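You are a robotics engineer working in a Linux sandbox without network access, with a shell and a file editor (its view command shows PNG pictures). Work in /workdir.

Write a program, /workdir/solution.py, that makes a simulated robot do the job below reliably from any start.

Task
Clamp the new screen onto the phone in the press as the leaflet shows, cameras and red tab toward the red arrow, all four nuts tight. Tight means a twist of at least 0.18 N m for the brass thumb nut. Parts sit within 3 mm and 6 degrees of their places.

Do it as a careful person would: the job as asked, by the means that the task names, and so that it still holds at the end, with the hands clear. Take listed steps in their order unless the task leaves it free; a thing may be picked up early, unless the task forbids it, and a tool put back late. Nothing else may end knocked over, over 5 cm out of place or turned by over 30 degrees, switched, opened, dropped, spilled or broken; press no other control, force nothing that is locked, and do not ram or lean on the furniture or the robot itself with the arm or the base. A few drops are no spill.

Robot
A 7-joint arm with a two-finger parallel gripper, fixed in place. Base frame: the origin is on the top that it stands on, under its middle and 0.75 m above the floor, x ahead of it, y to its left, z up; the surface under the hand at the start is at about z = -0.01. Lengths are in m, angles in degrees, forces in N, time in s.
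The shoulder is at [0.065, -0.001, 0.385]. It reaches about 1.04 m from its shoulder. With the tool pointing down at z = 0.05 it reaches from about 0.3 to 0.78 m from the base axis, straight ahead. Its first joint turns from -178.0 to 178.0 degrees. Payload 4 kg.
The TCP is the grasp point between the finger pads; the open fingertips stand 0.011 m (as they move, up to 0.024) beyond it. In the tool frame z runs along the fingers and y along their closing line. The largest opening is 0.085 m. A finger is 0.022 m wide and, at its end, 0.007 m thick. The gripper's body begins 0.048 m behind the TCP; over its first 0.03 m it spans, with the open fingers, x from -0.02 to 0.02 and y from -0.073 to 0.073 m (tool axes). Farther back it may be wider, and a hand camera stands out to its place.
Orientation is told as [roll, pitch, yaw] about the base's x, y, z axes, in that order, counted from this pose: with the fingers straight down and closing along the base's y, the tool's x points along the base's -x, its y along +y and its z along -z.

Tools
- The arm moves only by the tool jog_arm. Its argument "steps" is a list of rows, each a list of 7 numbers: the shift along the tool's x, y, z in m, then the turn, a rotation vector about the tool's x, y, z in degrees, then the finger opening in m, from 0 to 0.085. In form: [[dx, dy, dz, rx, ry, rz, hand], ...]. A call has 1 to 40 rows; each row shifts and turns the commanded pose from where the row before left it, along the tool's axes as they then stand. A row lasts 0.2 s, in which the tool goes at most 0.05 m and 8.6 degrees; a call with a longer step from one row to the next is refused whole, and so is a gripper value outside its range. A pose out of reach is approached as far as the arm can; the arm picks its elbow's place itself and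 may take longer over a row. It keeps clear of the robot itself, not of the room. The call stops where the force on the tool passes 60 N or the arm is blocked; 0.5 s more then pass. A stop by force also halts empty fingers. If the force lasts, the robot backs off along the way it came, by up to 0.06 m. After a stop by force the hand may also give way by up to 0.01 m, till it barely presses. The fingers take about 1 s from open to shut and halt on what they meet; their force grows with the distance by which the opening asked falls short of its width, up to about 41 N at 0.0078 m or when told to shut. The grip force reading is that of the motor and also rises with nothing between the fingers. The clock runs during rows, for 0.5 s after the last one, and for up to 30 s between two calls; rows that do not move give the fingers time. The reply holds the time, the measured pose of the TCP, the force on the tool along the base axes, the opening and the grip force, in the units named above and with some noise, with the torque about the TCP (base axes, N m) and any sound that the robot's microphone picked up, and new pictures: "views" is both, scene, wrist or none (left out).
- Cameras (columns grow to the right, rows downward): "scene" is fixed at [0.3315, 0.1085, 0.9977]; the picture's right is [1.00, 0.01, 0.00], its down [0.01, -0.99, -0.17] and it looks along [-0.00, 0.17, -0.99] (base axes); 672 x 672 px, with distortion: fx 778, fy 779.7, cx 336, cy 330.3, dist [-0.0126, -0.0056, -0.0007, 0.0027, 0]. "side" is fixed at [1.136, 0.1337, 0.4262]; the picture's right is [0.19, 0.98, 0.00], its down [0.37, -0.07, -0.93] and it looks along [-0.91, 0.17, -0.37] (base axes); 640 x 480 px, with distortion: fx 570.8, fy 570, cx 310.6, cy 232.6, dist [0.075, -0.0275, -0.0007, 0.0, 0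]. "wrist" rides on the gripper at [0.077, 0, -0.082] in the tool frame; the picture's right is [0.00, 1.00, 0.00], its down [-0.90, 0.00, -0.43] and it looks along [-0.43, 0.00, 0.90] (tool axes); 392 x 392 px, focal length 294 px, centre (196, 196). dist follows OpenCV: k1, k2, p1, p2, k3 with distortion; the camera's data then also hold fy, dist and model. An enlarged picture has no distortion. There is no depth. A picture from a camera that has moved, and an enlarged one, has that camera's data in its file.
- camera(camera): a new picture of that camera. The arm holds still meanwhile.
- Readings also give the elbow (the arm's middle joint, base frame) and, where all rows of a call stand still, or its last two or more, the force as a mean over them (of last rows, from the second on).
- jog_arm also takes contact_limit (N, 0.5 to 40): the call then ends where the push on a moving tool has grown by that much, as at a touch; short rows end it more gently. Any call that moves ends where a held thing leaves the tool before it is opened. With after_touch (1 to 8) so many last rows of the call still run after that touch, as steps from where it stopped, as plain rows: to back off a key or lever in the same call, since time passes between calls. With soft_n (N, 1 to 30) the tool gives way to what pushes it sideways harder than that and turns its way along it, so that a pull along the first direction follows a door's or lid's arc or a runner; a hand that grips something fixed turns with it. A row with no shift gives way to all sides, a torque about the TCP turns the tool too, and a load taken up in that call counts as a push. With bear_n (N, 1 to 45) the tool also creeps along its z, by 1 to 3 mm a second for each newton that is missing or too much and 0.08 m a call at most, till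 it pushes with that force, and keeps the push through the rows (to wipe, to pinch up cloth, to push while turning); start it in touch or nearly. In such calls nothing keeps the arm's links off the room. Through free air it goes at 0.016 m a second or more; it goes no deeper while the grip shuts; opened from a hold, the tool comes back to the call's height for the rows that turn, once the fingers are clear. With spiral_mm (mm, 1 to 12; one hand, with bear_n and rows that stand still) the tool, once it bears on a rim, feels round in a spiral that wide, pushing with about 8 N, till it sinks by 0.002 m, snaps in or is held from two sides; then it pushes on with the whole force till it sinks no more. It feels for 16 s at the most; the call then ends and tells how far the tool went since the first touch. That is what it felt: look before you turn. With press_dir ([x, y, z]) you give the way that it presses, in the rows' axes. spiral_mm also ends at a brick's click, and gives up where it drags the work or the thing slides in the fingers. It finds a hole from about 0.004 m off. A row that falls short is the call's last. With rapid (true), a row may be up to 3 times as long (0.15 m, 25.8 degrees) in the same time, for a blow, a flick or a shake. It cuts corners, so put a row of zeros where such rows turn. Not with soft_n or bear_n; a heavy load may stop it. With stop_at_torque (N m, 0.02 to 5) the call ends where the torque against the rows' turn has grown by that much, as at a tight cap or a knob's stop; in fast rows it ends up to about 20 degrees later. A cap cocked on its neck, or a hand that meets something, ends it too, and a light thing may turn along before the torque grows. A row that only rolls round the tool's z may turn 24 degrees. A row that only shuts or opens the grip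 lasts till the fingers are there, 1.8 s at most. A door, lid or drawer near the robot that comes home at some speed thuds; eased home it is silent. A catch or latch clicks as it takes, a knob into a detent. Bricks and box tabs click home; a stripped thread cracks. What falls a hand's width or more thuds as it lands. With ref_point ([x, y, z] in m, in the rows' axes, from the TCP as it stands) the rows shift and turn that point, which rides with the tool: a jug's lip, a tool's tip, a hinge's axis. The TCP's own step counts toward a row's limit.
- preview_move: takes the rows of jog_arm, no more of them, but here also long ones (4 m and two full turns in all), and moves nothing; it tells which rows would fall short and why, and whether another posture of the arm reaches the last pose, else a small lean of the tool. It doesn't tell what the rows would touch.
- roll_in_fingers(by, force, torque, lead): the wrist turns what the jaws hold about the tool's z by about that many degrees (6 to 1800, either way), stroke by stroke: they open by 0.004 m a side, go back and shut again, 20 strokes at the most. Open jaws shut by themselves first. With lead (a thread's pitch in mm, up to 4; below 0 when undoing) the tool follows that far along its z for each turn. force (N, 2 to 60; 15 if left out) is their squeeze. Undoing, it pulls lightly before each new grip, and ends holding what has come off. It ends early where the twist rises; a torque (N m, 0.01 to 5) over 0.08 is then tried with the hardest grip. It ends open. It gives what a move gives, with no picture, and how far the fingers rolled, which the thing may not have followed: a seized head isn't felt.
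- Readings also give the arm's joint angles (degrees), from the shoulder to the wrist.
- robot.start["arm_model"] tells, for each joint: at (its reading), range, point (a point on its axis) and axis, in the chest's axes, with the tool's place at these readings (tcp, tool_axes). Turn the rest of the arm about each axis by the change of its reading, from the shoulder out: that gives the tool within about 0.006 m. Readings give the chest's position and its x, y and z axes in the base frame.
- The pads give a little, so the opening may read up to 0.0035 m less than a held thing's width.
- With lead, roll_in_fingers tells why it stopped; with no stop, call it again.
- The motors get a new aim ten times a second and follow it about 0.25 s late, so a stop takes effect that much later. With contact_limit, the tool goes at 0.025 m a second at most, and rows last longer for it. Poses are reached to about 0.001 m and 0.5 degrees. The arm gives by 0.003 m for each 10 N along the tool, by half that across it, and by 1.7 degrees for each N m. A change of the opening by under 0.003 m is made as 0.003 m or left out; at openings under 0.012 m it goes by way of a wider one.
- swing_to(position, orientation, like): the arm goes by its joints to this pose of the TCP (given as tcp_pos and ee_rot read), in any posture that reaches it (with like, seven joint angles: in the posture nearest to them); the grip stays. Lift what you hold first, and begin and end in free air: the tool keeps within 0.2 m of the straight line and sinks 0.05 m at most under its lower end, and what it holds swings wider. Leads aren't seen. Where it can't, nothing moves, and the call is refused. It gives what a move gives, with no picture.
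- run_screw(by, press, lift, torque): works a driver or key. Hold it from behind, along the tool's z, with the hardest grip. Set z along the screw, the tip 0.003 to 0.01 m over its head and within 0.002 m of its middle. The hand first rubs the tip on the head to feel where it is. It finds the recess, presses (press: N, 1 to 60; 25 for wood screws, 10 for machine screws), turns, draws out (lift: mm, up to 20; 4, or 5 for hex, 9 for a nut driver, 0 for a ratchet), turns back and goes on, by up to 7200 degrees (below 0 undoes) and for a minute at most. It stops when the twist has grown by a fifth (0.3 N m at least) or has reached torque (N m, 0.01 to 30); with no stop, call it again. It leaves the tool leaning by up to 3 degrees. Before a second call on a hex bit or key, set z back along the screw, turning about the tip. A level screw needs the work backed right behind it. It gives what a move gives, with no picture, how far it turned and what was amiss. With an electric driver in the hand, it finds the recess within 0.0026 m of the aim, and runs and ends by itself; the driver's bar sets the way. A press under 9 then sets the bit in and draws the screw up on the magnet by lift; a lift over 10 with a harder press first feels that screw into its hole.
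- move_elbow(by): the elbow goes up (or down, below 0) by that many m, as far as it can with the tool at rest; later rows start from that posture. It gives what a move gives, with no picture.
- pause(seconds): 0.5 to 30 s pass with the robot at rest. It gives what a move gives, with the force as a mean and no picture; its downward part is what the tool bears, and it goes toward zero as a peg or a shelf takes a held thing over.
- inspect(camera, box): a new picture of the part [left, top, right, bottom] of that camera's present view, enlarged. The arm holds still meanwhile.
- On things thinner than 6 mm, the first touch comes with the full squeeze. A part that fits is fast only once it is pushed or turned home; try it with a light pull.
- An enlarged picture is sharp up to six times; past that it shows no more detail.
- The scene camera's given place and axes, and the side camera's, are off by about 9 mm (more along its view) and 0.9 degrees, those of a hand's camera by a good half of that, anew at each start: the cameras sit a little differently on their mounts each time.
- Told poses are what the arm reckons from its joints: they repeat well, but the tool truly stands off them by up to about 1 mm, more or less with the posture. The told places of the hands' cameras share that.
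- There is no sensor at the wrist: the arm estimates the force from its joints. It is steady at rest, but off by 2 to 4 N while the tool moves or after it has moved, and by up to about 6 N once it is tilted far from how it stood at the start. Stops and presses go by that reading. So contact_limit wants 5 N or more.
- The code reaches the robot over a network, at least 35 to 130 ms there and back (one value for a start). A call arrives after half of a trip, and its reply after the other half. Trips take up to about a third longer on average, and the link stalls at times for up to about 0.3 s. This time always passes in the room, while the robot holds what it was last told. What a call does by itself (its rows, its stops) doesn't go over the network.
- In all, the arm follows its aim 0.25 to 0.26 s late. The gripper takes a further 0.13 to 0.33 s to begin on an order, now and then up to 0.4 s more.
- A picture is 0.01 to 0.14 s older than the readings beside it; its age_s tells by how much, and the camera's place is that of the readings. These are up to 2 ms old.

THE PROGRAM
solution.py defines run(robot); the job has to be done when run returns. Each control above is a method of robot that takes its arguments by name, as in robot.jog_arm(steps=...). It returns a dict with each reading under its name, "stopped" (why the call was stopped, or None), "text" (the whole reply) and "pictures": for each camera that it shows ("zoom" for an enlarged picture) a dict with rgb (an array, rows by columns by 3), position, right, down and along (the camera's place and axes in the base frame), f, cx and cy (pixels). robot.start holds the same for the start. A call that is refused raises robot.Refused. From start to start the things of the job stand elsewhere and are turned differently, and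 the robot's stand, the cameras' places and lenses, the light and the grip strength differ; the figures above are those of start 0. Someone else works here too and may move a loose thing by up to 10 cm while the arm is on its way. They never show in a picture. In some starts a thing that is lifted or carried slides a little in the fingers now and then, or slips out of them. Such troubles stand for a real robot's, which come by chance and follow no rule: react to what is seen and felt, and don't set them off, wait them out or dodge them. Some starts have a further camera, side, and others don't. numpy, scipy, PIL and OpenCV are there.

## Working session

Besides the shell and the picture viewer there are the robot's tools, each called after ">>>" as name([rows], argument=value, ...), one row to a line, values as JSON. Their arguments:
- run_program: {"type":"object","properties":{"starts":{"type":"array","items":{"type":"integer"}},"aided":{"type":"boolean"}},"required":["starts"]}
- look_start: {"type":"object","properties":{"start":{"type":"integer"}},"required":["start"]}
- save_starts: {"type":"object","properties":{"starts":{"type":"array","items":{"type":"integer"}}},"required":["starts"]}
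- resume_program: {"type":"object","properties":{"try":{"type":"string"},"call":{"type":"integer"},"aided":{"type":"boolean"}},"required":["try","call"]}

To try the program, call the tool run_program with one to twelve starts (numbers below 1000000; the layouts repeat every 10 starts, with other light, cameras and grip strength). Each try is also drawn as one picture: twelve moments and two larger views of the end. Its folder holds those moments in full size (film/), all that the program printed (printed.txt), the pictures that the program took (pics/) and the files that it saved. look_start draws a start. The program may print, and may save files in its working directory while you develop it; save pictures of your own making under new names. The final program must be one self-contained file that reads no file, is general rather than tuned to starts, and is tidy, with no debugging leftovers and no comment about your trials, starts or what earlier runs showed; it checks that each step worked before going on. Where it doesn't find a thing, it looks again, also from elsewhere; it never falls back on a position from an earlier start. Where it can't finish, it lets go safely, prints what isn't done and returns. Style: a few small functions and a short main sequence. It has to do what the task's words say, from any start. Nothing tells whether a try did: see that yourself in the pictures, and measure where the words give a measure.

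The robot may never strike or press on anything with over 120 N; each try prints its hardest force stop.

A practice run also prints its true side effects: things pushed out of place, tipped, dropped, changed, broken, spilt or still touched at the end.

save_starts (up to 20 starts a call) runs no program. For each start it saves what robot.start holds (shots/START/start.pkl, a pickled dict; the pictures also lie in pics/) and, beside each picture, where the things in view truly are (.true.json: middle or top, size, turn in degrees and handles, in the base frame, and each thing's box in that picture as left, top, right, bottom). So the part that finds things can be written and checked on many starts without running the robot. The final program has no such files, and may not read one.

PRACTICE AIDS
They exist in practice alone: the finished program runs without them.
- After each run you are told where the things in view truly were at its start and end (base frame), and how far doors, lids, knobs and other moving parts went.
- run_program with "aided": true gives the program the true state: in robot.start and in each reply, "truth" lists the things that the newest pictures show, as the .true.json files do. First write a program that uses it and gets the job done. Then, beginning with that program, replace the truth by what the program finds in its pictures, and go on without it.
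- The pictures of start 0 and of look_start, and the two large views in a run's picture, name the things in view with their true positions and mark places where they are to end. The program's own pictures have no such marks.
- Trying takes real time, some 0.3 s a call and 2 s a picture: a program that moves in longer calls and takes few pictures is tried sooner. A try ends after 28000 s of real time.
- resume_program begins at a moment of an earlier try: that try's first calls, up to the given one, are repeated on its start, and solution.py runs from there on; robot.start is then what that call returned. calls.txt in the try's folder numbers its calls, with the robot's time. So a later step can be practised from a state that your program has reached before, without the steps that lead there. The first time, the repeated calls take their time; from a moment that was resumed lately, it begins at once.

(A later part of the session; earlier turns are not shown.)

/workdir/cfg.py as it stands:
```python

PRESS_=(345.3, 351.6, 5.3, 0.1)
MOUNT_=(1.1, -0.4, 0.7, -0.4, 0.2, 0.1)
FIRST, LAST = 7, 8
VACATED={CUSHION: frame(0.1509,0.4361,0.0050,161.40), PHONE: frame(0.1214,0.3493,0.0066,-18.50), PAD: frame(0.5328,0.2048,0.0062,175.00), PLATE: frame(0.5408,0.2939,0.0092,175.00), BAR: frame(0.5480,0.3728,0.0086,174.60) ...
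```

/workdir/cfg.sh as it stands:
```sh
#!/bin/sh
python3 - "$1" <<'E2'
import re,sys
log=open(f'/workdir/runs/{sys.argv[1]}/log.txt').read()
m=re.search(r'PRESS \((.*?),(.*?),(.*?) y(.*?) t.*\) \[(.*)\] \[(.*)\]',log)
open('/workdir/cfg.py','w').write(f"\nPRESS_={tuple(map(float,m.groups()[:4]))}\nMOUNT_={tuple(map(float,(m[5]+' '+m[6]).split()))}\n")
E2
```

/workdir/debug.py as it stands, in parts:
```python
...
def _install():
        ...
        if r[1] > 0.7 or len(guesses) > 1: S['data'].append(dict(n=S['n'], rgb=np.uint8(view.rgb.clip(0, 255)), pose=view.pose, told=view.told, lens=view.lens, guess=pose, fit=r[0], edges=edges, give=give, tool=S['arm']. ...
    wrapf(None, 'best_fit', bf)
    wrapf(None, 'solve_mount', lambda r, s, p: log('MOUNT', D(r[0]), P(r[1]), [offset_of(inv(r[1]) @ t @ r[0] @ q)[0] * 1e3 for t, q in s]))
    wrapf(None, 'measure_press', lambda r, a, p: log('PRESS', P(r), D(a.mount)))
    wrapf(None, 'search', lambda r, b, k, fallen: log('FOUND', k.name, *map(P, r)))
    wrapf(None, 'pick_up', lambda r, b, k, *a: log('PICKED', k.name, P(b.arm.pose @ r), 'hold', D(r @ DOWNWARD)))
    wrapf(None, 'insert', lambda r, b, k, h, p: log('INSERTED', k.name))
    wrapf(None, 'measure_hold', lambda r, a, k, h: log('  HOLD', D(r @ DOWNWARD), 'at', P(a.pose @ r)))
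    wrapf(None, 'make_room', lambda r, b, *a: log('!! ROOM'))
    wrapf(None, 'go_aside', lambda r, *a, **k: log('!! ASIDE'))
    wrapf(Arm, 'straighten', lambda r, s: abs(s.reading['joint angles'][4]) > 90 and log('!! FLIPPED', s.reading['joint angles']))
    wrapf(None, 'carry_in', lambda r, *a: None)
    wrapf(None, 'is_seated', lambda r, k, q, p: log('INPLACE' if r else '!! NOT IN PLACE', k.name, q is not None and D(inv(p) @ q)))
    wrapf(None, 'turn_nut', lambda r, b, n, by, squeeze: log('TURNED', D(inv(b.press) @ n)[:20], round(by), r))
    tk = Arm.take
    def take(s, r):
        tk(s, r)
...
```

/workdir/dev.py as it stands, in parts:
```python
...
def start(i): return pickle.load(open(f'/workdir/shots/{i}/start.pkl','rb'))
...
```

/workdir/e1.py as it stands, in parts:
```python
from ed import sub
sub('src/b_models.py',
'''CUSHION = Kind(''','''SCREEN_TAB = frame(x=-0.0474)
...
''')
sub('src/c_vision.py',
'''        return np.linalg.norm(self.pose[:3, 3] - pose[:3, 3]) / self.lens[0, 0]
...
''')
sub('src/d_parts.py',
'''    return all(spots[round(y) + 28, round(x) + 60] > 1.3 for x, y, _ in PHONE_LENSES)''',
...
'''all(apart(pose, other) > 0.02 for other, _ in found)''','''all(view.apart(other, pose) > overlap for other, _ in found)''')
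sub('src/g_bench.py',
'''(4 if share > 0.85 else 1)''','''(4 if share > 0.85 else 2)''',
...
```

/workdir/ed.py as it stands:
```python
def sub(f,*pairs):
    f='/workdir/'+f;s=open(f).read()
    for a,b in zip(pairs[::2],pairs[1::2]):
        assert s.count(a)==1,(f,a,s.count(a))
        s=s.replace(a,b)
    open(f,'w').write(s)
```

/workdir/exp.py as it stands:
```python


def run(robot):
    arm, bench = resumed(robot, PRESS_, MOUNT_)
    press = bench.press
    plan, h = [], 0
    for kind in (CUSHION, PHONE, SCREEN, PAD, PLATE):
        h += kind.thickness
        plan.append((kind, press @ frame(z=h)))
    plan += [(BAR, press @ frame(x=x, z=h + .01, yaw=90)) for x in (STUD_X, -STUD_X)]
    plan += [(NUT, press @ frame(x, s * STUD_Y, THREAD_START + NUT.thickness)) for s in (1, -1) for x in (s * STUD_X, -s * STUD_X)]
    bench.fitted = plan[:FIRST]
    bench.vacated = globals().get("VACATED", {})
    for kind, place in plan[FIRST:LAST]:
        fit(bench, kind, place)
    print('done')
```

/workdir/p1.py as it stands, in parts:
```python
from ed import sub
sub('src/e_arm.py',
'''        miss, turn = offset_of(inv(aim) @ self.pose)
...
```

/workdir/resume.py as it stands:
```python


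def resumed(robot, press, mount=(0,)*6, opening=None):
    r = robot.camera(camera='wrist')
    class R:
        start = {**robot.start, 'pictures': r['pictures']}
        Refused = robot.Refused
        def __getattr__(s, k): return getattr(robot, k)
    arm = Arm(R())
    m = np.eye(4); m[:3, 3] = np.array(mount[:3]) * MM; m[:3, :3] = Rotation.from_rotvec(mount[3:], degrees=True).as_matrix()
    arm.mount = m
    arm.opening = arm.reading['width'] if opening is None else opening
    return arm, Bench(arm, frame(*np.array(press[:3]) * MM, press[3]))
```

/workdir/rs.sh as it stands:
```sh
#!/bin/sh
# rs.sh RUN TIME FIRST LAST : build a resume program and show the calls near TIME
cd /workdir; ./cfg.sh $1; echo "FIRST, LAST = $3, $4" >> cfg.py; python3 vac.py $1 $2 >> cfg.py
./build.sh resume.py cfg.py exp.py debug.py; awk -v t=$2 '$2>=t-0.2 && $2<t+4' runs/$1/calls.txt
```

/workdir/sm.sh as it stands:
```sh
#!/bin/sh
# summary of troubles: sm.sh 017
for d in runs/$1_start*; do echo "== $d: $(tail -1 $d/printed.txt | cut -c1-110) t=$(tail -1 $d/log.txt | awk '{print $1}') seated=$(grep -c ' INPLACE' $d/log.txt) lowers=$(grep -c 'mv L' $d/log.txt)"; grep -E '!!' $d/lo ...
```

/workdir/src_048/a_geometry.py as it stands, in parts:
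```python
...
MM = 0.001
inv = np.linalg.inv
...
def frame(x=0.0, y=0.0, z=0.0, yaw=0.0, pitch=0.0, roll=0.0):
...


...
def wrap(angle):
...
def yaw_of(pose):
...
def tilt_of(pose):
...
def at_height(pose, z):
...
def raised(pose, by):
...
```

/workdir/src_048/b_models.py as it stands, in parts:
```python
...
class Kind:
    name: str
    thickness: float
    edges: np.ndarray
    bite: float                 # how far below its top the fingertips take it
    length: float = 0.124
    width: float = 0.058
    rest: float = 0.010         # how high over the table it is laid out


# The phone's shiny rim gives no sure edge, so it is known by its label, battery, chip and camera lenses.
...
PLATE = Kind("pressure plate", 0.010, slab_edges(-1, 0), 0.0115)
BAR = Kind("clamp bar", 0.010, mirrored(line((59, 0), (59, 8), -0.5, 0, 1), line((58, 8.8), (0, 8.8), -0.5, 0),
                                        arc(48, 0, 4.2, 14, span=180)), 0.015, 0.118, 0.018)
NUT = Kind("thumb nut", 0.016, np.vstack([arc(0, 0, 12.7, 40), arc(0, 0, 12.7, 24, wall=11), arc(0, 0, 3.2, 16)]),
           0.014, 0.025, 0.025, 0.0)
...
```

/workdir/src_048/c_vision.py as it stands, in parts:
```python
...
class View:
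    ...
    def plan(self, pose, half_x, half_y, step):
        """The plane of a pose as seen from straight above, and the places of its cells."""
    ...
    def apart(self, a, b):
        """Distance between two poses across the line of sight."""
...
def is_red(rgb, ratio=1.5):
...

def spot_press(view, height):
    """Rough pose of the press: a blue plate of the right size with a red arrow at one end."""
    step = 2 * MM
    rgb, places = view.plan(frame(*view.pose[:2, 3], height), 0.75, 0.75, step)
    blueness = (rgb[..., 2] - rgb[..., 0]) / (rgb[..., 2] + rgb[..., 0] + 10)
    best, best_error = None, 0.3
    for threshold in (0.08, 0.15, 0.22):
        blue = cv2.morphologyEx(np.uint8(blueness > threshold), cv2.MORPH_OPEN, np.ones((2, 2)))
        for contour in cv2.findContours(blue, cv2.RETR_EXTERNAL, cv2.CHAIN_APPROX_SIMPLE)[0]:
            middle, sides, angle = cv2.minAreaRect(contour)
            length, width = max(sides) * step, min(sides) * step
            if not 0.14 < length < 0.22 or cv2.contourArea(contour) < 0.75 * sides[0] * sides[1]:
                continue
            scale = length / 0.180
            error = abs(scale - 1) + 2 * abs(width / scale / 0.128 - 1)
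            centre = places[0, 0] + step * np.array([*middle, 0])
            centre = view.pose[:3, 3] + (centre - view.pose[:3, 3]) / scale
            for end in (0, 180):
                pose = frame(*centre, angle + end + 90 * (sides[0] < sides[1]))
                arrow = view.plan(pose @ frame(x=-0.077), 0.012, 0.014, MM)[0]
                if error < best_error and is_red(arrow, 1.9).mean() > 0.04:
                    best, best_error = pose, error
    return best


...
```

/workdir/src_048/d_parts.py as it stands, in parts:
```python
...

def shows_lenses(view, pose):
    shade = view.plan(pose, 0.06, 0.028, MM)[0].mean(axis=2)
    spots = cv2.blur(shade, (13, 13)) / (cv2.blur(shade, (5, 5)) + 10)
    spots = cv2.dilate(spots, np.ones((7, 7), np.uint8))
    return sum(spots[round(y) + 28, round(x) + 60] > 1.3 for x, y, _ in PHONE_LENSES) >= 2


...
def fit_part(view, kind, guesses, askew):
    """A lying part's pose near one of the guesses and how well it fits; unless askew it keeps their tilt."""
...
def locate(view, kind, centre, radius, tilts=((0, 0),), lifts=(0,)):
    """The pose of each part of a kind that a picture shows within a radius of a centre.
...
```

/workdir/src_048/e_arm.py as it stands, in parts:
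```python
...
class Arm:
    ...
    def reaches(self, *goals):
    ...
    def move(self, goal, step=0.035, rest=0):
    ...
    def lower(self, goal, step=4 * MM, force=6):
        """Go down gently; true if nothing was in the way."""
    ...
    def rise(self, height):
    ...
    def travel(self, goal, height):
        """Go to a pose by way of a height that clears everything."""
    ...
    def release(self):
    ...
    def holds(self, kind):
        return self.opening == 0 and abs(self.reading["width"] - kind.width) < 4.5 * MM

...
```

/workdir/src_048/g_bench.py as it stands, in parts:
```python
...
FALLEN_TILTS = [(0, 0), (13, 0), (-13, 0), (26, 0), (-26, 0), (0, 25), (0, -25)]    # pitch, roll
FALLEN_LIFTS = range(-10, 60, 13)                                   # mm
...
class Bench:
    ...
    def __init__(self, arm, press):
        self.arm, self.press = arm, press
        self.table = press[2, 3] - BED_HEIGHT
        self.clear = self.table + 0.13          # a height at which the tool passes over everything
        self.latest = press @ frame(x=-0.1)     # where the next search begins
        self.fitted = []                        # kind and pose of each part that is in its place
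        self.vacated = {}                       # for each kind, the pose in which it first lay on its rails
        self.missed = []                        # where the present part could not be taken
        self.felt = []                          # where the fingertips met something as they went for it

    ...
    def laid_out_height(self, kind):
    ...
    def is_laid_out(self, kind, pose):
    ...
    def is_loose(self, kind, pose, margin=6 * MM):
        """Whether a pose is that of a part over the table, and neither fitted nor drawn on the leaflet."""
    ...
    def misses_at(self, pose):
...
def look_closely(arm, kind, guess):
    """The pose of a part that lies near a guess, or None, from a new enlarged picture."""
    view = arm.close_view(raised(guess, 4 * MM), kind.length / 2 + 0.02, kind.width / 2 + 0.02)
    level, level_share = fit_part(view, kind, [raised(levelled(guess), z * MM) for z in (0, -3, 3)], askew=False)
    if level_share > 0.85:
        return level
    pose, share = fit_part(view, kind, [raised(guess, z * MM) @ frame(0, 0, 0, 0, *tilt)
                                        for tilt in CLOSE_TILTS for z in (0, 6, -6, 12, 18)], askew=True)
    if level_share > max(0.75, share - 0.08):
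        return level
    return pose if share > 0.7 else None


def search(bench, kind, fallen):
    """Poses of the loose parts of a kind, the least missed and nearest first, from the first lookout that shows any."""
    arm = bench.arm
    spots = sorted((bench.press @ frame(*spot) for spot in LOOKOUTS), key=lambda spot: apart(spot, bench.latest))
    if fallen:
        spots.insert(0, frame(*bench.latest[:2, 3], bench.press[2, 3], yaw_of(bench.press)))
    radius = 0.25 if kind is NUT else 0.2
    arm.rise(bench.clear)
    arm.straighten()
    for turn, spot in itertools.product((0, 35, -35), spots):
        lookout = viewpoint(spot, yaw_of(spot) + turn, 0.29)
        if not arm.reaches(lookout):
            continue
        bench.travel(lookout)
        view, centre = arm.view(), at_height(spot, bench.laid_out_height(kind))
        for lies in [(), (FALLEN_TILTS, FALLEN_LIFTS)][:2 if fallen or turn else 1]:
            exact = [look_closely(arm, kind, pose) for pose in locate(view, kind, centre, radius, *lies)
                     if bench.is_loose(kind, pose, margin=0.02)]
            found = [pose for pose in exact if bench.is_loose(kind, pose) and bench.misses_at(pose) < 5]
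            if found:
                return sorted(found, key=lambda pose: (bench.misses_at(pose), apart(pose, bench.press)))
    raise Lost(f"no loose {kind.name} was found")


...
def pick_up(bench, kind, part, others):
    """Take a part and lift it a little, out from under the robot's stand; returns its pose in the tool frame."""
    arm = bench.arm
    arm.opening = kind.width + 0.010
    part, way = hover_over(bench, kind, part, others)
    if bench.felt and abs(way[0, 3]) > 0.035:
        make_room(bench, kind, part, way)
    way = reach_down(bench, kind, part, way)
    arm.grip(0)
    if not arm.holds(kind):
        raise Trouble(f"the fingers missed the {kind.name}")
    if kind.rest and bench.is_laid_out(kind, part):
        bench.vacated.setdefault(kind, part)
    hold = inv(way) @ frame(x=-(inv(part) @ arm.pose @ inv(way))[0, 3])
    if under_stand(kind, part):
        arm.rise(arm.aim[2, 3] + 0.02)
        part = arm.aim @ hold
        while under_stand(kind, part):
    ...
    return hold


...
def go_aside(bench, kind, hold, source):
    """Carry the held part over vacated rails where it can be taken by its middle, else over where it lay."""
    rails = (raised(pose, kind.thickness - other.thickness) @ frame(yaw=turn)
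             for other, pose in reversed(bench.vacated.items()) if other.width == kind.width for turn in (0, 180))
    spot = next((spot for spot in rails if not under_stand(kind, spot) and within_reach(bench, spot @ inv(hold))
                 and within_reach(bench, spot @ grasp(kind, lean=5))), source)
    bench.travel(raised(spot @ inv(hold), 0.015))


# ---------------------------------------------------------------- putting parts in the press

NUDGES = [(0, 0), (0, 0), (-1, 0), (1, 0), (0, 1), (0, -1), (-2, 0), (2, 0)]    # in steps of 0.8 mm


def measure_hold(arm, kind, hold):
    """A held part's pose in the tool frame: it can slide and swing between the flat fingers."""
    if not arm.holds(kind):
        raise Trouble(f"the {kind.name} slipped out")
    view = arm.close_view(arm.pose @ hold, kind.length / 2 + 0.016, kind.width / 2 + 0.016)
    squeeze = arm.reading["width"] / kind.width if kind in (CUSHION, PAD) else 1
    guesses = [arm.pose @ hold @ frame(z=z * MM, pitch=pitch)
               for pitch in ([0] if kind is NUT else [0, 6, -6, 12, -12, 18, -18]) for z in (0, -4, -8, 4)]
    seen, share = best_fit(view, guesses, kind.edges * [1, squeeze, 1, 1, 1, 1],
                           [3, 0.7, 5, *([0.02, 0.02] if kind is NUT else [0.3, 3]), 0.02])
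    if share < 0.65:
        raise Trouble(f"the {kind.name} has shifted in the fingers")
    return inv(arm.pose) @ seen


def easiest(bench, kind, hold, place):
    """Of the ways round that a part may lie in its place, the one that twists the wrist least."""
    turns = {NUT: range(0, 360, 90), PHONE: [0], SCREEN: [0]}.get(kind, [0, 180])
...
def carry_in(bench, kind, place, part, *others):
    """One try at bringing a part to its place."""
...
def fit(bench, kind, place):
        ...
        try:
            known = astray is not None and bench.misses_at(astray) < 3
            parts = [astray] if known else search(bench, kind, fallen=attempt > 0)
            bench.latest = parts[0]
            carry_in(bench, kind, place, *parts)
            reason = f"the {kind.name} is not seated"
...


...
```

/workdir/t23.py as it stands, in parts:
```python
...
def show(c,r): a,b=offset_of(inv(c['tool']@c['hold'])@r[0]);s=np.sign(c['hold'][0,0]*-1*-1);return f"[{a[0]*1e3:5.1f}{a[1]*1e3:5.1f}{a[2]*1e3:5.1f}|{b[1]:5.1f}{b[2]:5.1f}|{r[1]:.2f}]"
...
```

View /workdir/v/a.png

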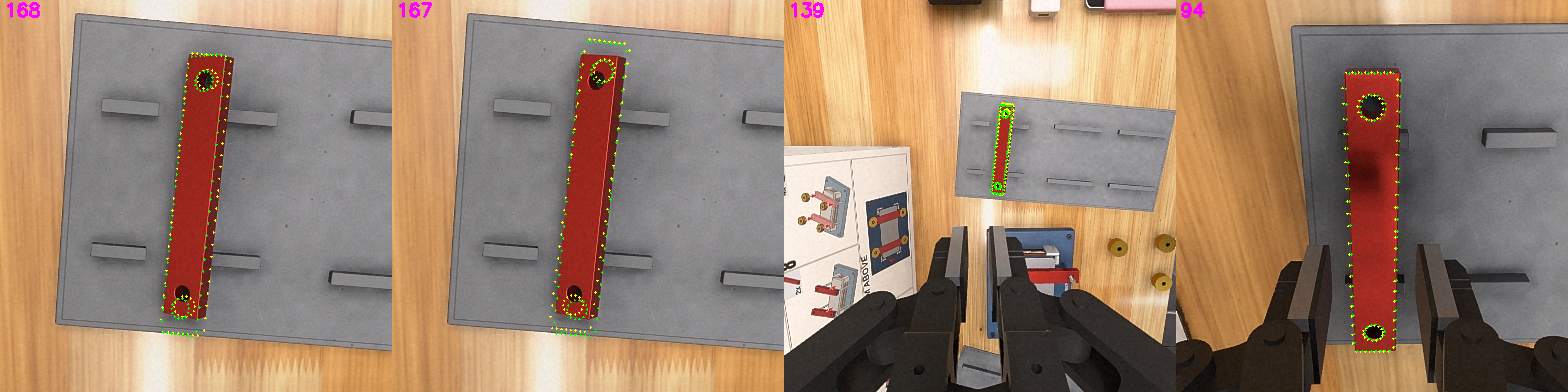

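```bash
cd /workdir && for d in runs/0*_start*; do [ -f $d/log.txt ] || continue; grep -q "DROPPED BY HARNESS\|!! DROP" $d/log.txt && continue; grep -q "^ *[0-9.]* PRESS" $d/log.txt || continue; n=$(grep -c "carry_in.*\(held thing left\|slipped out\|shifted\)" $d/log.txt); echo -n "$(basename $d):$n "; done; echo; echo; for d in runs/0*_start*; do [ -f $d/log.txt ] || continue; grep -q "DROPPED BY HARNESS\|!! DROP" $d/log.txt && continue; grep -q "^ *[0-9.]* PRESS" $d/log.txt || continue; awk -v d=$(basename $d) '/PICKED/{p=$0;t=$1} /carry_in.*(held thing left|slipped out|shifted)/{print d, substr(p,1,70), "dt", $1-t; want=1} want&&/FOUND|INPLACE/{print "     ->", substr($0,1,110); want=0}' $d/log.txt; done
```

```text
010_start1:1 015_start1:0 016_start1:0 017_start10:1 017_start11:0 017_start12:0 017_start13:0 017_start14:1 017_start15:0 017_start16:0 017_start17:1 017_start18:0 017_start19:0 018_start11:0 018_start14:0 019_start11:0 019_start14:1 021_start14:0 021_start15:0 021_start16:0 021_start18:0 021_start19:0 025_start24:0 025_start25:1 025_start26:0 025_start27:0 025_start28:0 025_start29:1 029_start30:0 029_start31:0 029_start32:0 029_start33:0 029_start34:0 029_start35:0 029_start36:0 029_start37:0 029_start38:2 029_start39:0 041_start50:0 041_start51:2 041_start52:0 041_start53:0 041_start54:0 041_start55:1 041_start56:0 041_start57:0 041_start58:0 041_start59:0 048_start60:0 048_start61:0 048_start62:0 048_start63:0 048_start64:0 048_start65:0 048_start66:2 048_start67:1 048_start68:0 048_start69:0 

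010_start1   68.8 PICKED phone (256.9,-160.3,17.3 y-39.05 t0.00) hold [-0.5 -0.8  dt 3.6
017_start10  101.0 PICKED new screen (128.9,233.2,1.9 y-1.29 t0.00) hold [-19.1    dt 8.3
     ->  116.0 FOUND new screen (131.6,310.7,1.8 y-4.64 t0.00)
017_start14  299.7 PICKED phone (345.0,351.8,27.4 y-0.13 t8.50) hold [ 0.1 -0.8  6 dt 1.3
     ->  308.1 FOUND phone (348.2,349.8,21.4 y-0.78 t8.23)
017_start17  250.3 PICKED pressure plate (539.7,291.4,10.1 y174.75 t0.00) hold [-0 dt 1.5
     ->  256.8 FOUND pressure plate (540.1,292.5,9.3 y175.71 t0.00)
019_start14  174.0 PICKED pressure plate (561.6,301.6,9.6 y163.40 t0.20) hold [ 0. dt 12.1
     ->  192.5 FOUND pressure plate (582.9,403.3,-7.1 y163.53 t6.93) (600.1,396.6,1.2 y162.83 t10.38) (611.3,289.2,9.1
025_start25  633.7 PICKED thumb nut (363.4,-424.0,16.3 y-45.10 t0.10) hold [-0.5 - dt 1.2
     ->  639.3 FOUND thumb nut (363.8,-422.4,16.6 y-45.14 t0.00)
025_start29  123.0 PICKED new screen (223.8,-220.0,13.1 y-31.80 t0.32) hold [-1.   dt 17.6
     ->  147.9 FOUND new screen (224.0,-220.2,8.8 y-31.86 t0.00) (233.9,-237.8,73.9 y-31.54 t9.56)
029_start38  207.2 PICKED clamp bar (575.6,-391.6,20.2 y-41.10 t0.10) hold [ 0.3 - dt 1.4
     ->  213.1 FOUND clamp bar (576.5,-389.2,35.4 y-41.35 t12.64) (612.8,-353.7,25.5 y-39.62 t15.53)
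029_start38  258.0 PICKED clamp bar (577.0,-390.0,20.1 y-41.30 t0.00) hold [ 0.1 - dt 3.5
     ->  270.3 FOUND clamp bar (507.8,-361.0,38.0 y53.84 t17.99)
041_start51  171.6 PICKED pressure plate (537.0,-468.3,20.6 y-40.00 t0.22) hold [- dt 2.8
     ->  179.0 FOUND pressure plate (517.4,-398.5,22.8 y-43.06 t14.00)
041_start51  644.9 PICKED thumb nut (329.6,-381.1,14.2 y-45.00 t0.14) hold [ 0.2 - dt 1.6
     ->  650.5 FOUND thumb nut (317.7,-395.7,15.8 y-44.93 t0.00) (262.0,-350.2,15.8 y-44.93 t0.00)
041_start55   58.8 PICKED black cushion (307.6,-117.3,15.5 y-43.60 t0.20) hold [-0 dt 9.6
     ->   75.9 INPLACE black cushion [0.2 0.1 0.4] [0.  0.  0.1]
048_start66   85.2 PICKED phone (134.0,339.0,7.4 y8.90 t0.14) hold [-0.3 -0.   6.5 dt 2.7
     ->   92.4 FOUND phone (203.5,345.6,10.6 y4.34 t4.45)
048_start66  876.7 PICKED thumb nut (301.6,150.1,5.9 y-0.30 t0.14) hold [ 0.3 -0.  dt 2.9
     ->  886.6 FOUND thumb nut (341.1,215.3,6.0 y0.04 t0.00)
048_start67  279.4 PICKED clamp bar (552.6,424.7,8.3 y174.30 t0.22) hold [ 0.6 -0. dt 1.5
     ->  285.4 FOUND clamp bar (549.3,395.8,33.1 y173.41 t36.74)
```

```bash
cd /workdir && ls -d runs/*start44*; ./sm.sh 031 30 | grep -A14 "start44"; grep -n "DROP" runs/031_start44/log.txt | head -20 | cut -c1-120
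```

```text
runs/031_start44
== runs/031_start44: Stopped because no loose clamp bar was found. Not done: bars, nuts, tightening. t=962.5 seated=6 lowers=22
 61.3 !! DROP black cushion [-45.4 0.3 49. ]
 139.9 !! DROP phone [ 0. 0.3 24.4]
 139.9 !! the phone slipped out
 162.4 !! DROP new screen [-25.6 -0.1 41.1]
 248.8 !! DROP orange pad [ 192. -134.5 33.7]
 320.7 !! DROP pressure plate [46.4 0.1 28.7]
 395.2 !! DROP clamp bar [ 21.5 -158.9 49.2]
 489.4 !! DROP clamp bar [ 62.1 -230.7 49.6]
== runs/031_start46: Stopped because no loose orange pad was found. Not done: pad, plate, bars, nuts, tightening. t=858.3 seated=3 lowers=12
 67.2 !! DROP black cushion [ 0.4 0.3 38.1]
 86.8 !! DROP phone [-32.3 -0.4 43.3]
 167.5 !! DROP new screen [-0.3 0.5 18.3]
 167.5 !! the new screen slipped out
 196.3 !! DROP orange pad [167.4 -48.9 33.2]
42:  61.3 !! DROP black cushion [-45.4   0.3  49. ]
43:  61.3    mv   (344.1,351.0,59.9 y0.12 t0.00) False [-45.4  -0.3  -0.5] [-0.2 -0.8 -2.1] [ 55  48   0 110   0  21 -52
44:  61.3 !! carry_in DROPPED BY HARNESS
98: 139.9 !! DROP phone [ 0.   0.3 24.4]
99: 139.9    mv L (343.8,351.0,23.9 y-0.04 t0.30) False [  0.4  -0.3 -18.9] [ 0.1 -0.4 -0.1] [ 44  52  -9 105  19  23 -6
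126: 162.4 !! DROP new screen [-25.6  -0.1  41.1]
127: 162.4    mv   (348.1,351.0,61.5 y0.12 t10.00) False [-29.4   0.1   4.2] [ 0.1 -0.  -0.3] [ 37  53 -17 101  11  33 -
128: 162.4 !! carry_in DROPPED BY HARNESS
179: 248.8 !! DROP orange pad [ 192.  -134.5   33.7]
180: 248.8    mv   (536.0,217.6,60.9 y-16.73 t0.08) False [ 0.5  0.5 -0.2] [ 0.1 -0.1 -0. ] [ 19  55  -7  90  10  35 -49
181: 248.8 !! carry_in DROPPED BY HARNESS
226: 320.7 !! DROP pressure plate [46.4  0.1 28.7]
227: 320.7    mv   (344.2,351.0,65.4 y0.12 t0.00) False [46.3 -0.1 -0.7] [0.1 1.3 2.1] [ 44  51  -5 100  10  28 -58] [20
228: 320.7 !! carry_in DROPPED BY HARNESS
280: 395.2 !! DROP clamp bar [  21.5 -158.9   49.2]
281: 395.2    mv   (382.1,351.3,96.8 y90.12 t0.00) False [ 21.3 158.9   0.2] [-0.2  0.  83.9] [ 36  59  -3  68   4  51 -
282: 395.2 !! carry_in DROPPED BY HARNESS
348: 489.4 !! DROP clamp bar [  62.1 -230.7   49.6]
349: 489.4    mv   (306.1,351.4,96.8 y90.12 t0.00) False [ 61.6 230.7  -0.2] [-0.1  0.2 84. ] [ 39  62  -3  62   3  55 -
350: 489.4 !! carry_in DROPPED BY HARNESS
```

```bash
cd /workdir && python3 - <<'E'
from ed import sub
sub('src/b_models.py',
'''    rest: float = 0.010         # how high over the table it is laid out
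''','''    rest: float = 0.010         # how high over the table it is laid out
    play: float = 0.0045        # how far its width between the fingers may be off
''',
'''NUT = Kind("thumb nut"''','''TUMBLED_BAR = Kind("clamp bar", 0.015, BAR.edges, 0.013, BAR.length, 0.015, 0.0, 0.007)     # rolled by any angle
NUT = Kind("thumb nut"''')
sub('src/c_vision.py',
'''def spot_press(view, height):
    """Rough pose of the press: a blue plate of the right size with a red arrow at one end."""
    step = 2 * MM
    rgb, places = view.plan(frame(*view.pose[:2, 3], height), 0.75, 0.75, step)
''','''def oblongs(mask, plane, step):
    """Pose, length and width of each well-filled oblong patch in a square plan of a plane."""
    for contour in cv2.findContours(np.uint8(mask), cv2.RETR_EXTERNAL, cv2.CHAIN_APPROX_SIMPLE)[0]:
        middle, sides, angle = cv2.minAreaRect(contour)
        if cv2.contourArea(contour) > 0.75 * sides[0] * sides[1]:
            x, y = (np.array(middle) - (len(mask) - 1) / 2) * step
            yaw = wrap(2 * angle + 180 * (sides[0] < sides[1])) / 2
            yield plane @ frame(x, y, 0, yaw), max(sides) * step, min(sides) * step


def spot_press(view, height):
    """Rough pose of the press: a blue plate of the right size with a red arrow at one end."""
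    plane, camera = frame(*view.pose[:2, 3], height), view.pose[:3, 3]
    rgb = view.plan(plane, 0.75, 0.75, 2 * MM)[0]
''',
'''        for contour in cv2.findContours(blue, cv2.RETR_EXTERNAL, cv2.CHAIN_APPROX_SIMPLE)[0]:
            middle, sides, angle = cv2.minAreaRect(contour)
            length, width = max(sides) * step, min(sides) * step
            if not 0.14 < length < 0.22 or cv2.contourArea(contour) < 0.75 * sides[0] * sides[1]:
                continue
            scale = length / 0.180
            error = abs(scale - 1) + 2 * abs(width / scale / 0.128 - 1)
            centre = places[0, 0] + step * np.array([*middle, 0])
            centre = view.pose[:3, 3] + (centre - view.pose[:3, 3]) / scale
            for end in (0, 180):
                pose = frame(*centre, angle + end + 90 * (sides[0] < sides[1]))
''','''        for patch, length, width in oblongs(blue, plane, 2 * MM):
            if not 0.14 < length < 0.22:
                continue
            scale = length / 0.180
            error = abs(scale - 1) + 2 * abs(width / scale / 0.128 - 1)
            for end in (0, 180):
                pose = frame(*camera + (patch[:3, 3] - camera) / scale, yaw_of(patch) + end)
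''')
sub('src/d_parts.py',
'''def shows_lenses(view, pose):''','''def red_strips(view, centre, radius):
    """Level poses round a centre of the red patches as long as a bar, whichever of its faces they show."""
    red = is_red(view.plan(centre, radius + 0.08, radius + 0.08, MM)[0])
    return [pose for pose, length, width in oblongs(red, centre, MM)
            if 0.09 < length < 0.15 and 0.006 < width < 0.035 and apart(pose, centre) < radius]


def shows_lenses(view, pose):''')
sub('src/e_arm.py','''- kind.width) < 4.5 * MM''','''- kind.width) < kind.play''')
sub('src/g_bench.py',
'''    level, level_share = fit_part(''','''    if kind is TUMBLED_BAR:
        return next(iter(red_strips(view, guess, 0.03)), None)
    level, level_share = fit_part(''',
'''def search(bench, kind, fallen):
    """Poses of the loose parts of a kind, the least missed and nearest first, from the first lookout that shows any."""
    arm = bench.arm
    spots''','''def look_around(bench, fallen):
    """Pictures from one lookout after another, each with its spot and whether to heed fallen parts in it."""
    arm = bench.arm
    spots''',
'''    radius = 0.25 if kind is NUT else 0.2
    arm.rise''','''    arm.rise''',
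'''        if not arm.reaches(lookout):
            continue
        bench.travel(lookout)
        view, centre = arm.view(), at_height(spot, bench.laid_out_height(kind))
        for lies in [(), (FALLEN_TILTS, FALLEN_LIFTS)][:2 if fallen or turn else 1]:
            exact = [look_closely(arm, kind, pose) for pose in locate(view, kind, centre, radius, *lies)
''','''        if arm.reaches(lookout):
            bench.travel(lookout)
            yield arm.view(), spot, fallen or turn != 0


def search(bench, kind, fallen):
    """Poses of the loose parts of a kind, the least missed and nearest first, from the first lookout that shows any."""
    for view, spot, thorough in look_around(bench, fallen):
        centre, radius = at_height(spot, bench.laid_out_height(kind)), 0.25 if kind is NUT else 0.2
        for lies in [(), (FALLEN_TILTS, FALLEN_LIFTS)][:1 + thorough]:
            exact = [look_closely(bench.arm, kind, pose) for pose in locate(view, kind, centre, radius, *lies)
''',
'''    arm.opening = kind.width + 0.010
''','''    arm.opening = kind.width + 2 * kind.play + MM
''',
'''    if kind.rest and bench.is_laid_out(kind, part):
''','''    if kind.width == PLATE.width and bench.is_laid_out(kind, part):
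''',
'''        self.vacated = {}                       # for each kind, the pose in which it first lay on its rails
''','''        self.vacated = {}                       # for each flat part, the pose in which it first lay on its rails
''',
'''             for other, pose in reversed(bench.vacated.items()) if other.width == kind.width for turn in (0, 180))
''','''             for other, pose in reversed(bench.vacated.items()) if kind is not NUT for turn in (0, 180))
''',
'''    bench.travel(raised(spot @ inv(hold), 0.015))
''','''    bench.travel(raised(spot @ inv(hold), 0.015))


def lay_flat(bench, bar):
    """Lay a tumbled bar on vacated rails; one that is held on its edge is tipped over as it is set down."""
    arm = bench.arm
    hold = pick_up(bench, TUMBLED_BAR, bar, [])
    source = arm.pose @ hold
    on_edge = arm.reading["width"] < TUMBLED_BAR.width
    go_aside(bench, TUMBLED_BAR, hold @ frame(roll=40 * on_edge), source)
    arm.lower(at_height(arm.aim, bench.table), step=3 * MM)
    arm.release()
    arm.move(arm.aim @ frame(z=-0.03), step=0.01)
    bench.latest, bench.missed, bench.felt = arm.pose, [], []


def right_bar(bench):
    """Look where a bar was lost, and lay it flat if it leans or lies on its edge beside the press."""
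    for view, spot, _ in itertools.islice(look_around(bench, fallen=True), 1):
        for bar in red_strips(view, at_height(spot, bench.laid_out_height(TUMBLED_BAR)), 0.2):
            if apart(bar, bench.press) > 0.09 and bench.is_loose(TUMBLED_BAR, bar):
                seen = look_closely(bench.arm, BAR, bar)
                if seen is None or tilt_of(seen) > 5 or bench.misses_at(bar) > 1:
                    return lay_flat(bench, bar)
''',
'''            known = astray is not None and bench.misses_at(astray) < 3
''','''            known = astray is not None and bench.misses_at(astray) < 3
            if kind is BAR and attempt > 0 and not known:
                right_bar(bench)
''')
E
cat vac.py; sed -i "s/    wrapf(None, 'make_room'/    wrapf(None, 'lay_flat', lambda r, b, p: log('!! LAID FLAT', P(p)))\n    wrapf(None, 'red_strips', lambda r, v, c, rad: log('  strips', *map(P, r)))\n    wrapf(None, 'make_room'/" debug.py; ./rs.sh 048_start67 277 6 7; cat cfg.py
```

```text
import re,sys
def vac(run,tmax):
    K={'black cushion':'CUSHION','phone':'PHONE','orange pad':'PAD','pressure plate':'PLATE','clamp bar':'BAR'};V={}
    for m in re.finditer(r'([\d.]+) PICKED (.*?) \((.*?),(.*?),(.*?) y(.*?) ',open(f'runs/{run}/log.txt').read()):
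        if m[2] in K and float(m[1])<tmax: V.setdefault(K[m[2]],f'frame({float(m[3])/1e3:.4f},{float(m[4])/1e3:.4f},{float(m[5])/1e3:.4f},{m[6]})')
    return 'VACATED={'+', '.join(f'{k}: {v}' for k,v in V.items())+'}'
print(vac(sys.argv[1],float(sys.argv[2])))
1222 solution.py
235 277.4 s jog_arm
236 278.2 s jog_arm
237 279.4 s jog_arm
238 280.9 s jog_arm

PRESS_=(345.1, 349.4, 5.5, -0.07)
MOUNT_=(0.8, 2.7, -11.1, 0.2, 0.1, 0.7)
FIRST, LAST = 6, 7
VACATED={CUSHION: frame(0.1512,0.4337,0.0052,161.40), PHONE: frame(0.1219,0.3467,0.0064,-18.80), PAD: frame(0.5321,0.2034,0.0068,174.50), PLATE: frame(0.5403,0.2914,0.0100,174.50), BAR: frame(0.5476,0.3707,0.0095,174.80)}
```

```bash
cd /workdir && sed -i "s/,'clamp bar':'BAR'//" vac.py && cat lib.py && cat > t49.py <<'E'
import pickle,glob,importlib.util,numpy as np
def load(d):
    G={};exec(''.join(open(f).read() for f in sorted(glob.glob(d+'/[a-z]_*.py'))),G);return G
A,B=load('src_048'),load('src');worst=0;n=0
for f in sorted(glob.glob('shots/*/start.pkl')):
    s=pickle.load(open(f,'rb'))
    for cam in('scene','wrist'):
        a,b=(G['spot_press'](G['View'](s['pictures'][cam]),.01) for G in(A,B))
        assert (a is None)==(b is None),(f,cam)
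        if a is not None: worst=max(worst,abs(a-b).max());n+=1
print(n,worst)
E
python3 t49.py; ./rs.sh 048_start67 264.9 6 7
```

```text
import glob
exec(''.join(open(f).read() for f in sorted(glob.glob('/workdir/src/[a-g]_*.py'))))
np.set_printoptions(suppress=True,precision=3,linewidth=170)
24 3.3306690738754696e-16
1222 solution.py
224 264.9 s jog_arm
225 265.0 s inspect
226 265.3 s preview_move
227 268.7 s jog_arm
228 268.8 s camera
```

>>> resume_program(try="048_start67", call=225)

```text
start 67: the program ran to its end; ended at 327 s after 51 calls; force stops 0; side effects: none; picture: runs/049_start67/film.png
truly, at the start (base frame, m): black rubber cushion middle [0.151, 0.435, 0.003], turned -19.0 degrees; screenless phone middle [0.122, 0.348, 0.004], turned -19.0 degrees; new screen middle [0.094, 0.264, 0.002], turned -19.0 degrees; orange silicone pad middle [0.533, 0.204, 0.003], turned -5.0 degrees; pressure plate middle [0.541, 0.292, 0.005], turned -5.0 degrees; red clamp bar middle [0.548, 0.372, 0.005], turned -5.0 degrees; red clamp bar middle [0.553, 0.425, 0.005], turned -5.0 degrees; brass thumb nut middle [0.406, 0.22, -0.002], turned -87.0 degrees; brass thumb nut middle [0.288, 0.234, -0.002], turned 153.0 degrees; brass thumb nut middle [0.412, 0.151, -0.002], turned -64.0 degrees; brass thumb nut middle [0.349, 0.148, -0.002], turned 5.0 degrees; grey press parts mat middle [0.542, 0.308, -0.005], turned -5.0 degrees; sleeved phone middle [0.748, 0.228, -0.001], turned 90.0 degrees; wall charger middle [0.747, 0.342, 0.001], turned 0.0 degrees
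truly, at the end (base frame, m): black rubber cushion middle [0.345, 0.351, 0.008], turned 0.0 degrees; screenless phone middle [0.345, 0.35, 0.014], turned 0.0 degrees; new screen middle [0.345, 0.35, 0.019], turned 0.0 degrees; orange silicone pad middle [0.345, 0.35, 0.024], turned 0.0 degrees; pressure plate middle [0.345, 0.35, 0.032], turned 0.0 degrees; red clamp bar middle [0.383, 0.35, 0.042], turned 90.0 degrees; red clamp bar middle [0.307, 0.351, 0.042], turned 90.0 degrees; brass thumb nut middle [0.406, 0.22, -0.002], turned -87.0 degrees; brass thumb nut middle [0.288, 0.234, -0.002], turned 153.0 degrees; brass thumb nut middle [0.412, 0.151, -0.002], turned -64.0 degrees; brass thumb nut middle [0.349, 0.148, -0.002], turned 5.0 degrees; grey phone mat middle [0.123, 0.35, -0.005], turned -19.0 degrees; screen press leaflet middle [0.347, 0.619, 0.123], turned -1.0 degrees; grey press parts mat middle [0.542, 0.308, -0.005], turned -5.0 degrees; wall charger middle [0.747, 0.342, 0.001], turned 0.0 degrees
truly, parts that move: teal mailer left inner wall turns from 90 (shut) to 0 (open) degrees: 0 at the start, 0 to 0 on the way, 0 at the end
done
```

```bash
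cd /workdir && grep -v "no reach\|  fit" runs/049_start67/log.txt | cut -c1-170
```

```text
 269.0    mv   (167.1,329.6,295.5 y-0.07 t0.00) True [ 0.5  0.6 -0.7] [ 0.  -0.4  0. ] [ 81  13  11 114  -3  53 -67] [ 0.2 -0.2  1. ] 0.0281 
 272.1    mv   (377.2,449.4,295.5 y-0.07 t0.00) True [1.1 0.3 0.3] [ 0.1 -0.2 -0.1] [ 62  37  14  73  -9  69 -47] [1.3 0.6 0.3] 0.0281 
 276.7    mv   (376.9,219.4,295.5 y-0.07 t0.00) True [-0.3 -0.7 -1.1] [-0.1  0.2 -0.1] [ 47  17  16 107  -5  55 -28] [-0.2  0.6  1.6] 0.0281 
 281.7    mv   (536.1,319.2,295.8 y-0.07 t12.00) True [ 0.8 -0.8 -0.4] [-0.1  0.1  0. ] [ 49  34  19  81  -4  55 -31] [1.4 1.1 1.6] 0.0281 
 281.7 FOUND clamp bar (553.0,425.2,6.6 y174.52 t0.00)
 286.4    mv   (553.0,425.2,119.5 y-5.48 t0.00) True [0.2 0.2 0.3] [ 0.  -0.1  0.1] [ 45  63  13  55 -13  62 -39] [-0.3  1.1  0.1] 0.0281 
 287.8    mv   (553.0,425.2,53.9 y-5.48 t0.00) True [-0.3 -0.4  0.2] [ 0.  -0.2  0.1] [ 45  68  12  56 -14  56 -38] [0.  0.9 0.5] 0.0281 
 289.1    mv   (552.7,424.8,37.2 y-5.49 t0.00) True [ 0.6 -0.1 -0.2] [ 0.  -0.1  0.1] [ 45  70  12  55 -14  55 -38] [0.  1.1 1.1] 0.0281 
 290.7    mv L (552.7,424.8,17.7 y-5.49 t0.00) True [-0.  -0.2  0.1] [ 0.  -0.1  0.1] [ 45  71  12  55 -14  54 -38] [-0.2  0.8  1.1] 0.0281 
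 291.5    mv   (552.7,424.8,18.2 y-5.49 t0.00) True [ 0.1 -0.  -0.1] [ 0.  -0.1  0.1] [ 45  71  12  55 -14  53 -38] [-0.2  0.8  1.2] 0.0281 
 292.7    grip 0 0.018 28.7
 292.7 PICKED clamp bar (552.7,424.9,8.9 y174.90 t0.10) hold [-0.1 -0.   9.4] [  0.  -0. 180.]
 294.2    mv   (552.7,424.8,95.9 y-5.52 t0.03) False [ 0.2  0.8 -0.4] [-0.  -0.1 -0.4] [ 45  64  12  56 -13  60 -38] [-0.5  0.8  1.5] 0.0 stopped in row 4: the held thing
 294.2 !! carry_in stopped in row 4: the held thing left the tool; the commanded pose is now the measured one
 295.4    grip 0.01 0.0101 0.1
 296.4    mv   (552.8,424.5,119.5 y-5.40 t0.05) True [-0.2  0.7 -0.3] [ 0.1 -0.  -0.3] [ 45  62  12  56 -12  62 -38] [0.1 0.4 1.1] 0.0101 
 296.4 !! NOT IN PLACE clamp bar False
 298.5    mv   (523.5,423.9,295.8 y-0.07 t12.00) True [-0.1  0.5  0.2] [-0.2  0.  -0.1] [ 55  42  17  66  -3  63 -41] [1.  0.4 0.4] 0.0101 
 298.5   strips (560.6,461.1,4.5 y-22.76 t0.00)
 299.9    mv   (523.5,423.9,295.8 y-0.07 t12.00) True [-0.1  0.5  0.2] [-0.2  0.  -0.1] [ 55  42  17  66  -3  63 -41] [1.1 0.7 0.3] 0.0101 
 299.9 FOUND clamp bar (560.5,462.0,-1.0 y156.99 t2.82)
 303.9    mv   (560.2,459.8,119.5 y-23.01 t2.82) True [ 0.2 -0.7  0.5] [ 0.2 -0.2 -0.5] [ 46  65  14  49 -16  64 -56] [-0.8  0.3 -0.5] 0.0281 
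 305.3    mv   (560.2,459.8,43.4 y-23.01 t2.82) True [ 0.2 -0.3 -0.4] [ 0.3 -0.1 -0. ] [ 46  71  13  50 -17  57 -55] [0.  0.4 2.1] 0.0281 
 306.6    mv   (559.5,462.6,27.7 y-23.14 t0.00) True [-0.6  0.2 -0.1] [ 0.1 -0.1 -0.1] [ 47  75  15  45 -16  61 -58] [ 1.4  1.5 -0.5] 0.0281 
 308.2    mv L (559.5,462.6,8.2 y-23.14 t0.00) False [-0.1 -0.3 -8.1] [ 0.1 -0.1 -0.1] [ 47  76  14  44 -16  60 -58] [-1.5  0.5  2.3] 0.0281 stopped in row 5: the force o
 309.0    mv   (559.5,462.6,17.3 y-23.14 t0.00) True [-0.4 -0.6  0. ] [ 0.2 -0.1 -0.1] [ 47  76  14  44 -16  60 -58] [-1.2  0.9  1.5] 0.0281 
 310.4    grip 0 0.0184 29.1
 310.4 PICKED clamp bar (559.8,463.2,-0.6 y157.00 t0.40) hold [ 0.3 -0.  18. ] [  0.  -0. 180.]
 312.0    mv   (559.5,462.8,104.5 y-23.10 t0.07) True [-0.4  0.8  0.8] [-0.2  0.3 -0.1] [ 48  68  15  45 -15  67 -59] [ 0.6  0.6 -0.7] 0.0184 
 315.8    mv   (307.1,349.2,104.5 y89.93 t0.00) True [ 1.3 -0.3 -0.4] [ 0.  -0.1  0.1] [ 46  43 -11 109  16  28  19] [ 1.1  0.  -0.1] 0.0184 
 315.8   HOLD [ 0.6 -0.4 15.1] [  -2.7   -0.  -179.9] at (306.4,351.1,89.8 y-90.27 t1.64)
 318.4    mv   (307.5,349.3,87.6 y90.00 t1.74) True [ 0.3 -0.4  0.4] [0.1 0.  0.3] [ 48  46 -10 108  17  28  18] [ 0.3  0.  -1. ] 0.0184 
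 321.2    mv L (307.5,349.3,60.1 y90.00 t1.74) True [ 0.5 -0.6 -2. ] [0.1 0.1 0.3] [ 49  49  -8 108  18  24  17] [-0.9 -0.2  5.8] 0.0184 
 321.2   HOLD [ 0.1  0.1 16.2] [  -1.2   -0.  -179.9] at (306.9,349.5,45.9 y-90.36 t0.82)
 321.2 INSERTED clamp bar
 324.4    grip 0.0284 0.0281 0.1
 325.6    mv   (307.5,349.3,119.5 y90.00 t1.74) True [ 0.6 -0.5 -0. ] [0.1 0.1 0.3] [ 47  42 -11 108  16  32  19] [0.2 0.4 0.8] 0.0281 
 326.6    mv   (307.1,349.4,119.5 y89.91 t0.00) True [0.1 0.1 0.4] [ 0.1 -0.2 -0.3] [ 46  41 -12 109  16  30  20] [ 0.7  0.6 -0.4] 0.0281 
 326.6 INPLACE clamp bar [ 0.1 -0.1 -0.9] [ 0.   0.  -0.4]
 326.6 END
```

```bash
cd /workdir && python3 - <<'E'
from ed import sub
sub('exp.py','''    for kind, place in plan[FIRST:LAST]:
''','''    if globals().get("SLIPPED"):
        arm.opening = 0.01; arm.rise(bench.clear); bench.latest = arm.pose
        right_bar(bench)
    for kind, place in plan[FIRST:LAST]:
''')
E
./rs.sh 048_start67 280.9 6 7; echo "SLIPPED=1" >> cfg.py; ./build.sh resume.py cfg.py exp.py debug.py
```

```text
1225 solution.py
238 280.9 s jog_arm
239 282.3 s jog_arm
240 283.3 s jog_arm
241 283.4 s preview_move
1226 solution.py
```

>>> resume_program(try="048_start67", call=239)

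```text
start 67: the program ran to its end; ended at 365 s after 46 calls; force stops 0; side effects: none; picture: runs/050_start67/film.png
truly, at the start (base frame, m): black rubber cushion middle [0.151, 0.435, 0.003], turned -19.0 degrees; screenless phone middle [0.122, 0.348, 0.004], turned -19.0 degrees; new screen middle [0.094, 0.264, 0.002], turned -19.0 degrees; orange silicone pad middle [0.533, 0.204, 0.003], turned -5.0 degrees; pressure plate middle [0.541, 0.292, 0.005], turned -5.0 degrees; red clamp bar middle [0.548, 0.372, 0.005], turned -5.0 degrees; red clamp bar middle [0.553, 0.425, 0.005], turned -5.0 degrees; brass thumb nut middle [0.406, 0.22, -0.002], turned -87.0 degrees; brass thumb nut middle [0.288, 0.234, -0.002], turned 153.0 degrees; brass thumb nut middle [0.412, 0.151, -0.002], turned -64.0 degrees; brass thumb nut middle [0.349, 0.148, -0.002], turned 5.0 degrees; grey press parts mat middle [0.542, 0.308, -0.005], turned -5.0 degrees; sleeved phone middle [0.748, 0.228, -0.001], turned 90.0 degrees; wall charger middle [0.747, 0.342, 0.001], turned 0.0 degrees
truly, at the end (base frame, m): black rubber cushion middle [0.345, 0.35, 0.008], turned 0.0 degrees; screenless phone middle [0.345, 0.35, 0.014], turned 0.0 degrees; new screen middle [0.345, 0.35, 0.019], turned 0.0 degrees; orange silicone pad middle [0.345, 0.35, 0.024], turned 0.0 degrees; pressure plate middle [0.345, 0.35, 0.032], turned 0.0 degrees; red clamp bar middle [0.383, 0.35, 0.042], turned 90.0 degrees; red clamp bar middle [0.307, 0.35, 0.042], turned 90.0 degrees; brass thumb nut middle [0.406, 0.22, -0.002], turned -87.0 degrees; brass thumb nut middle [0.288, 0.234, -0.002], turned 153.0 degrees; brass thumb nut middle [0.412, 0.151, -0.002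], turned -64.0 degrees; brass thumb nut middle [0.349, 0.148, -0.002], turned 5.0 degrees; grey phone mat middle [0.123, 0.35, -0.005], turned -19.0 degrees; screen press leaflet middle [0.347, 0.619, 0.123], turned -1.0 degrees; grey press parts mat middle [0.542, 0.308, -0.005], turned -5.0 degrees; wall charger middle [0.747, 0.342, 0.001], turned 0.0 degrees
done
```

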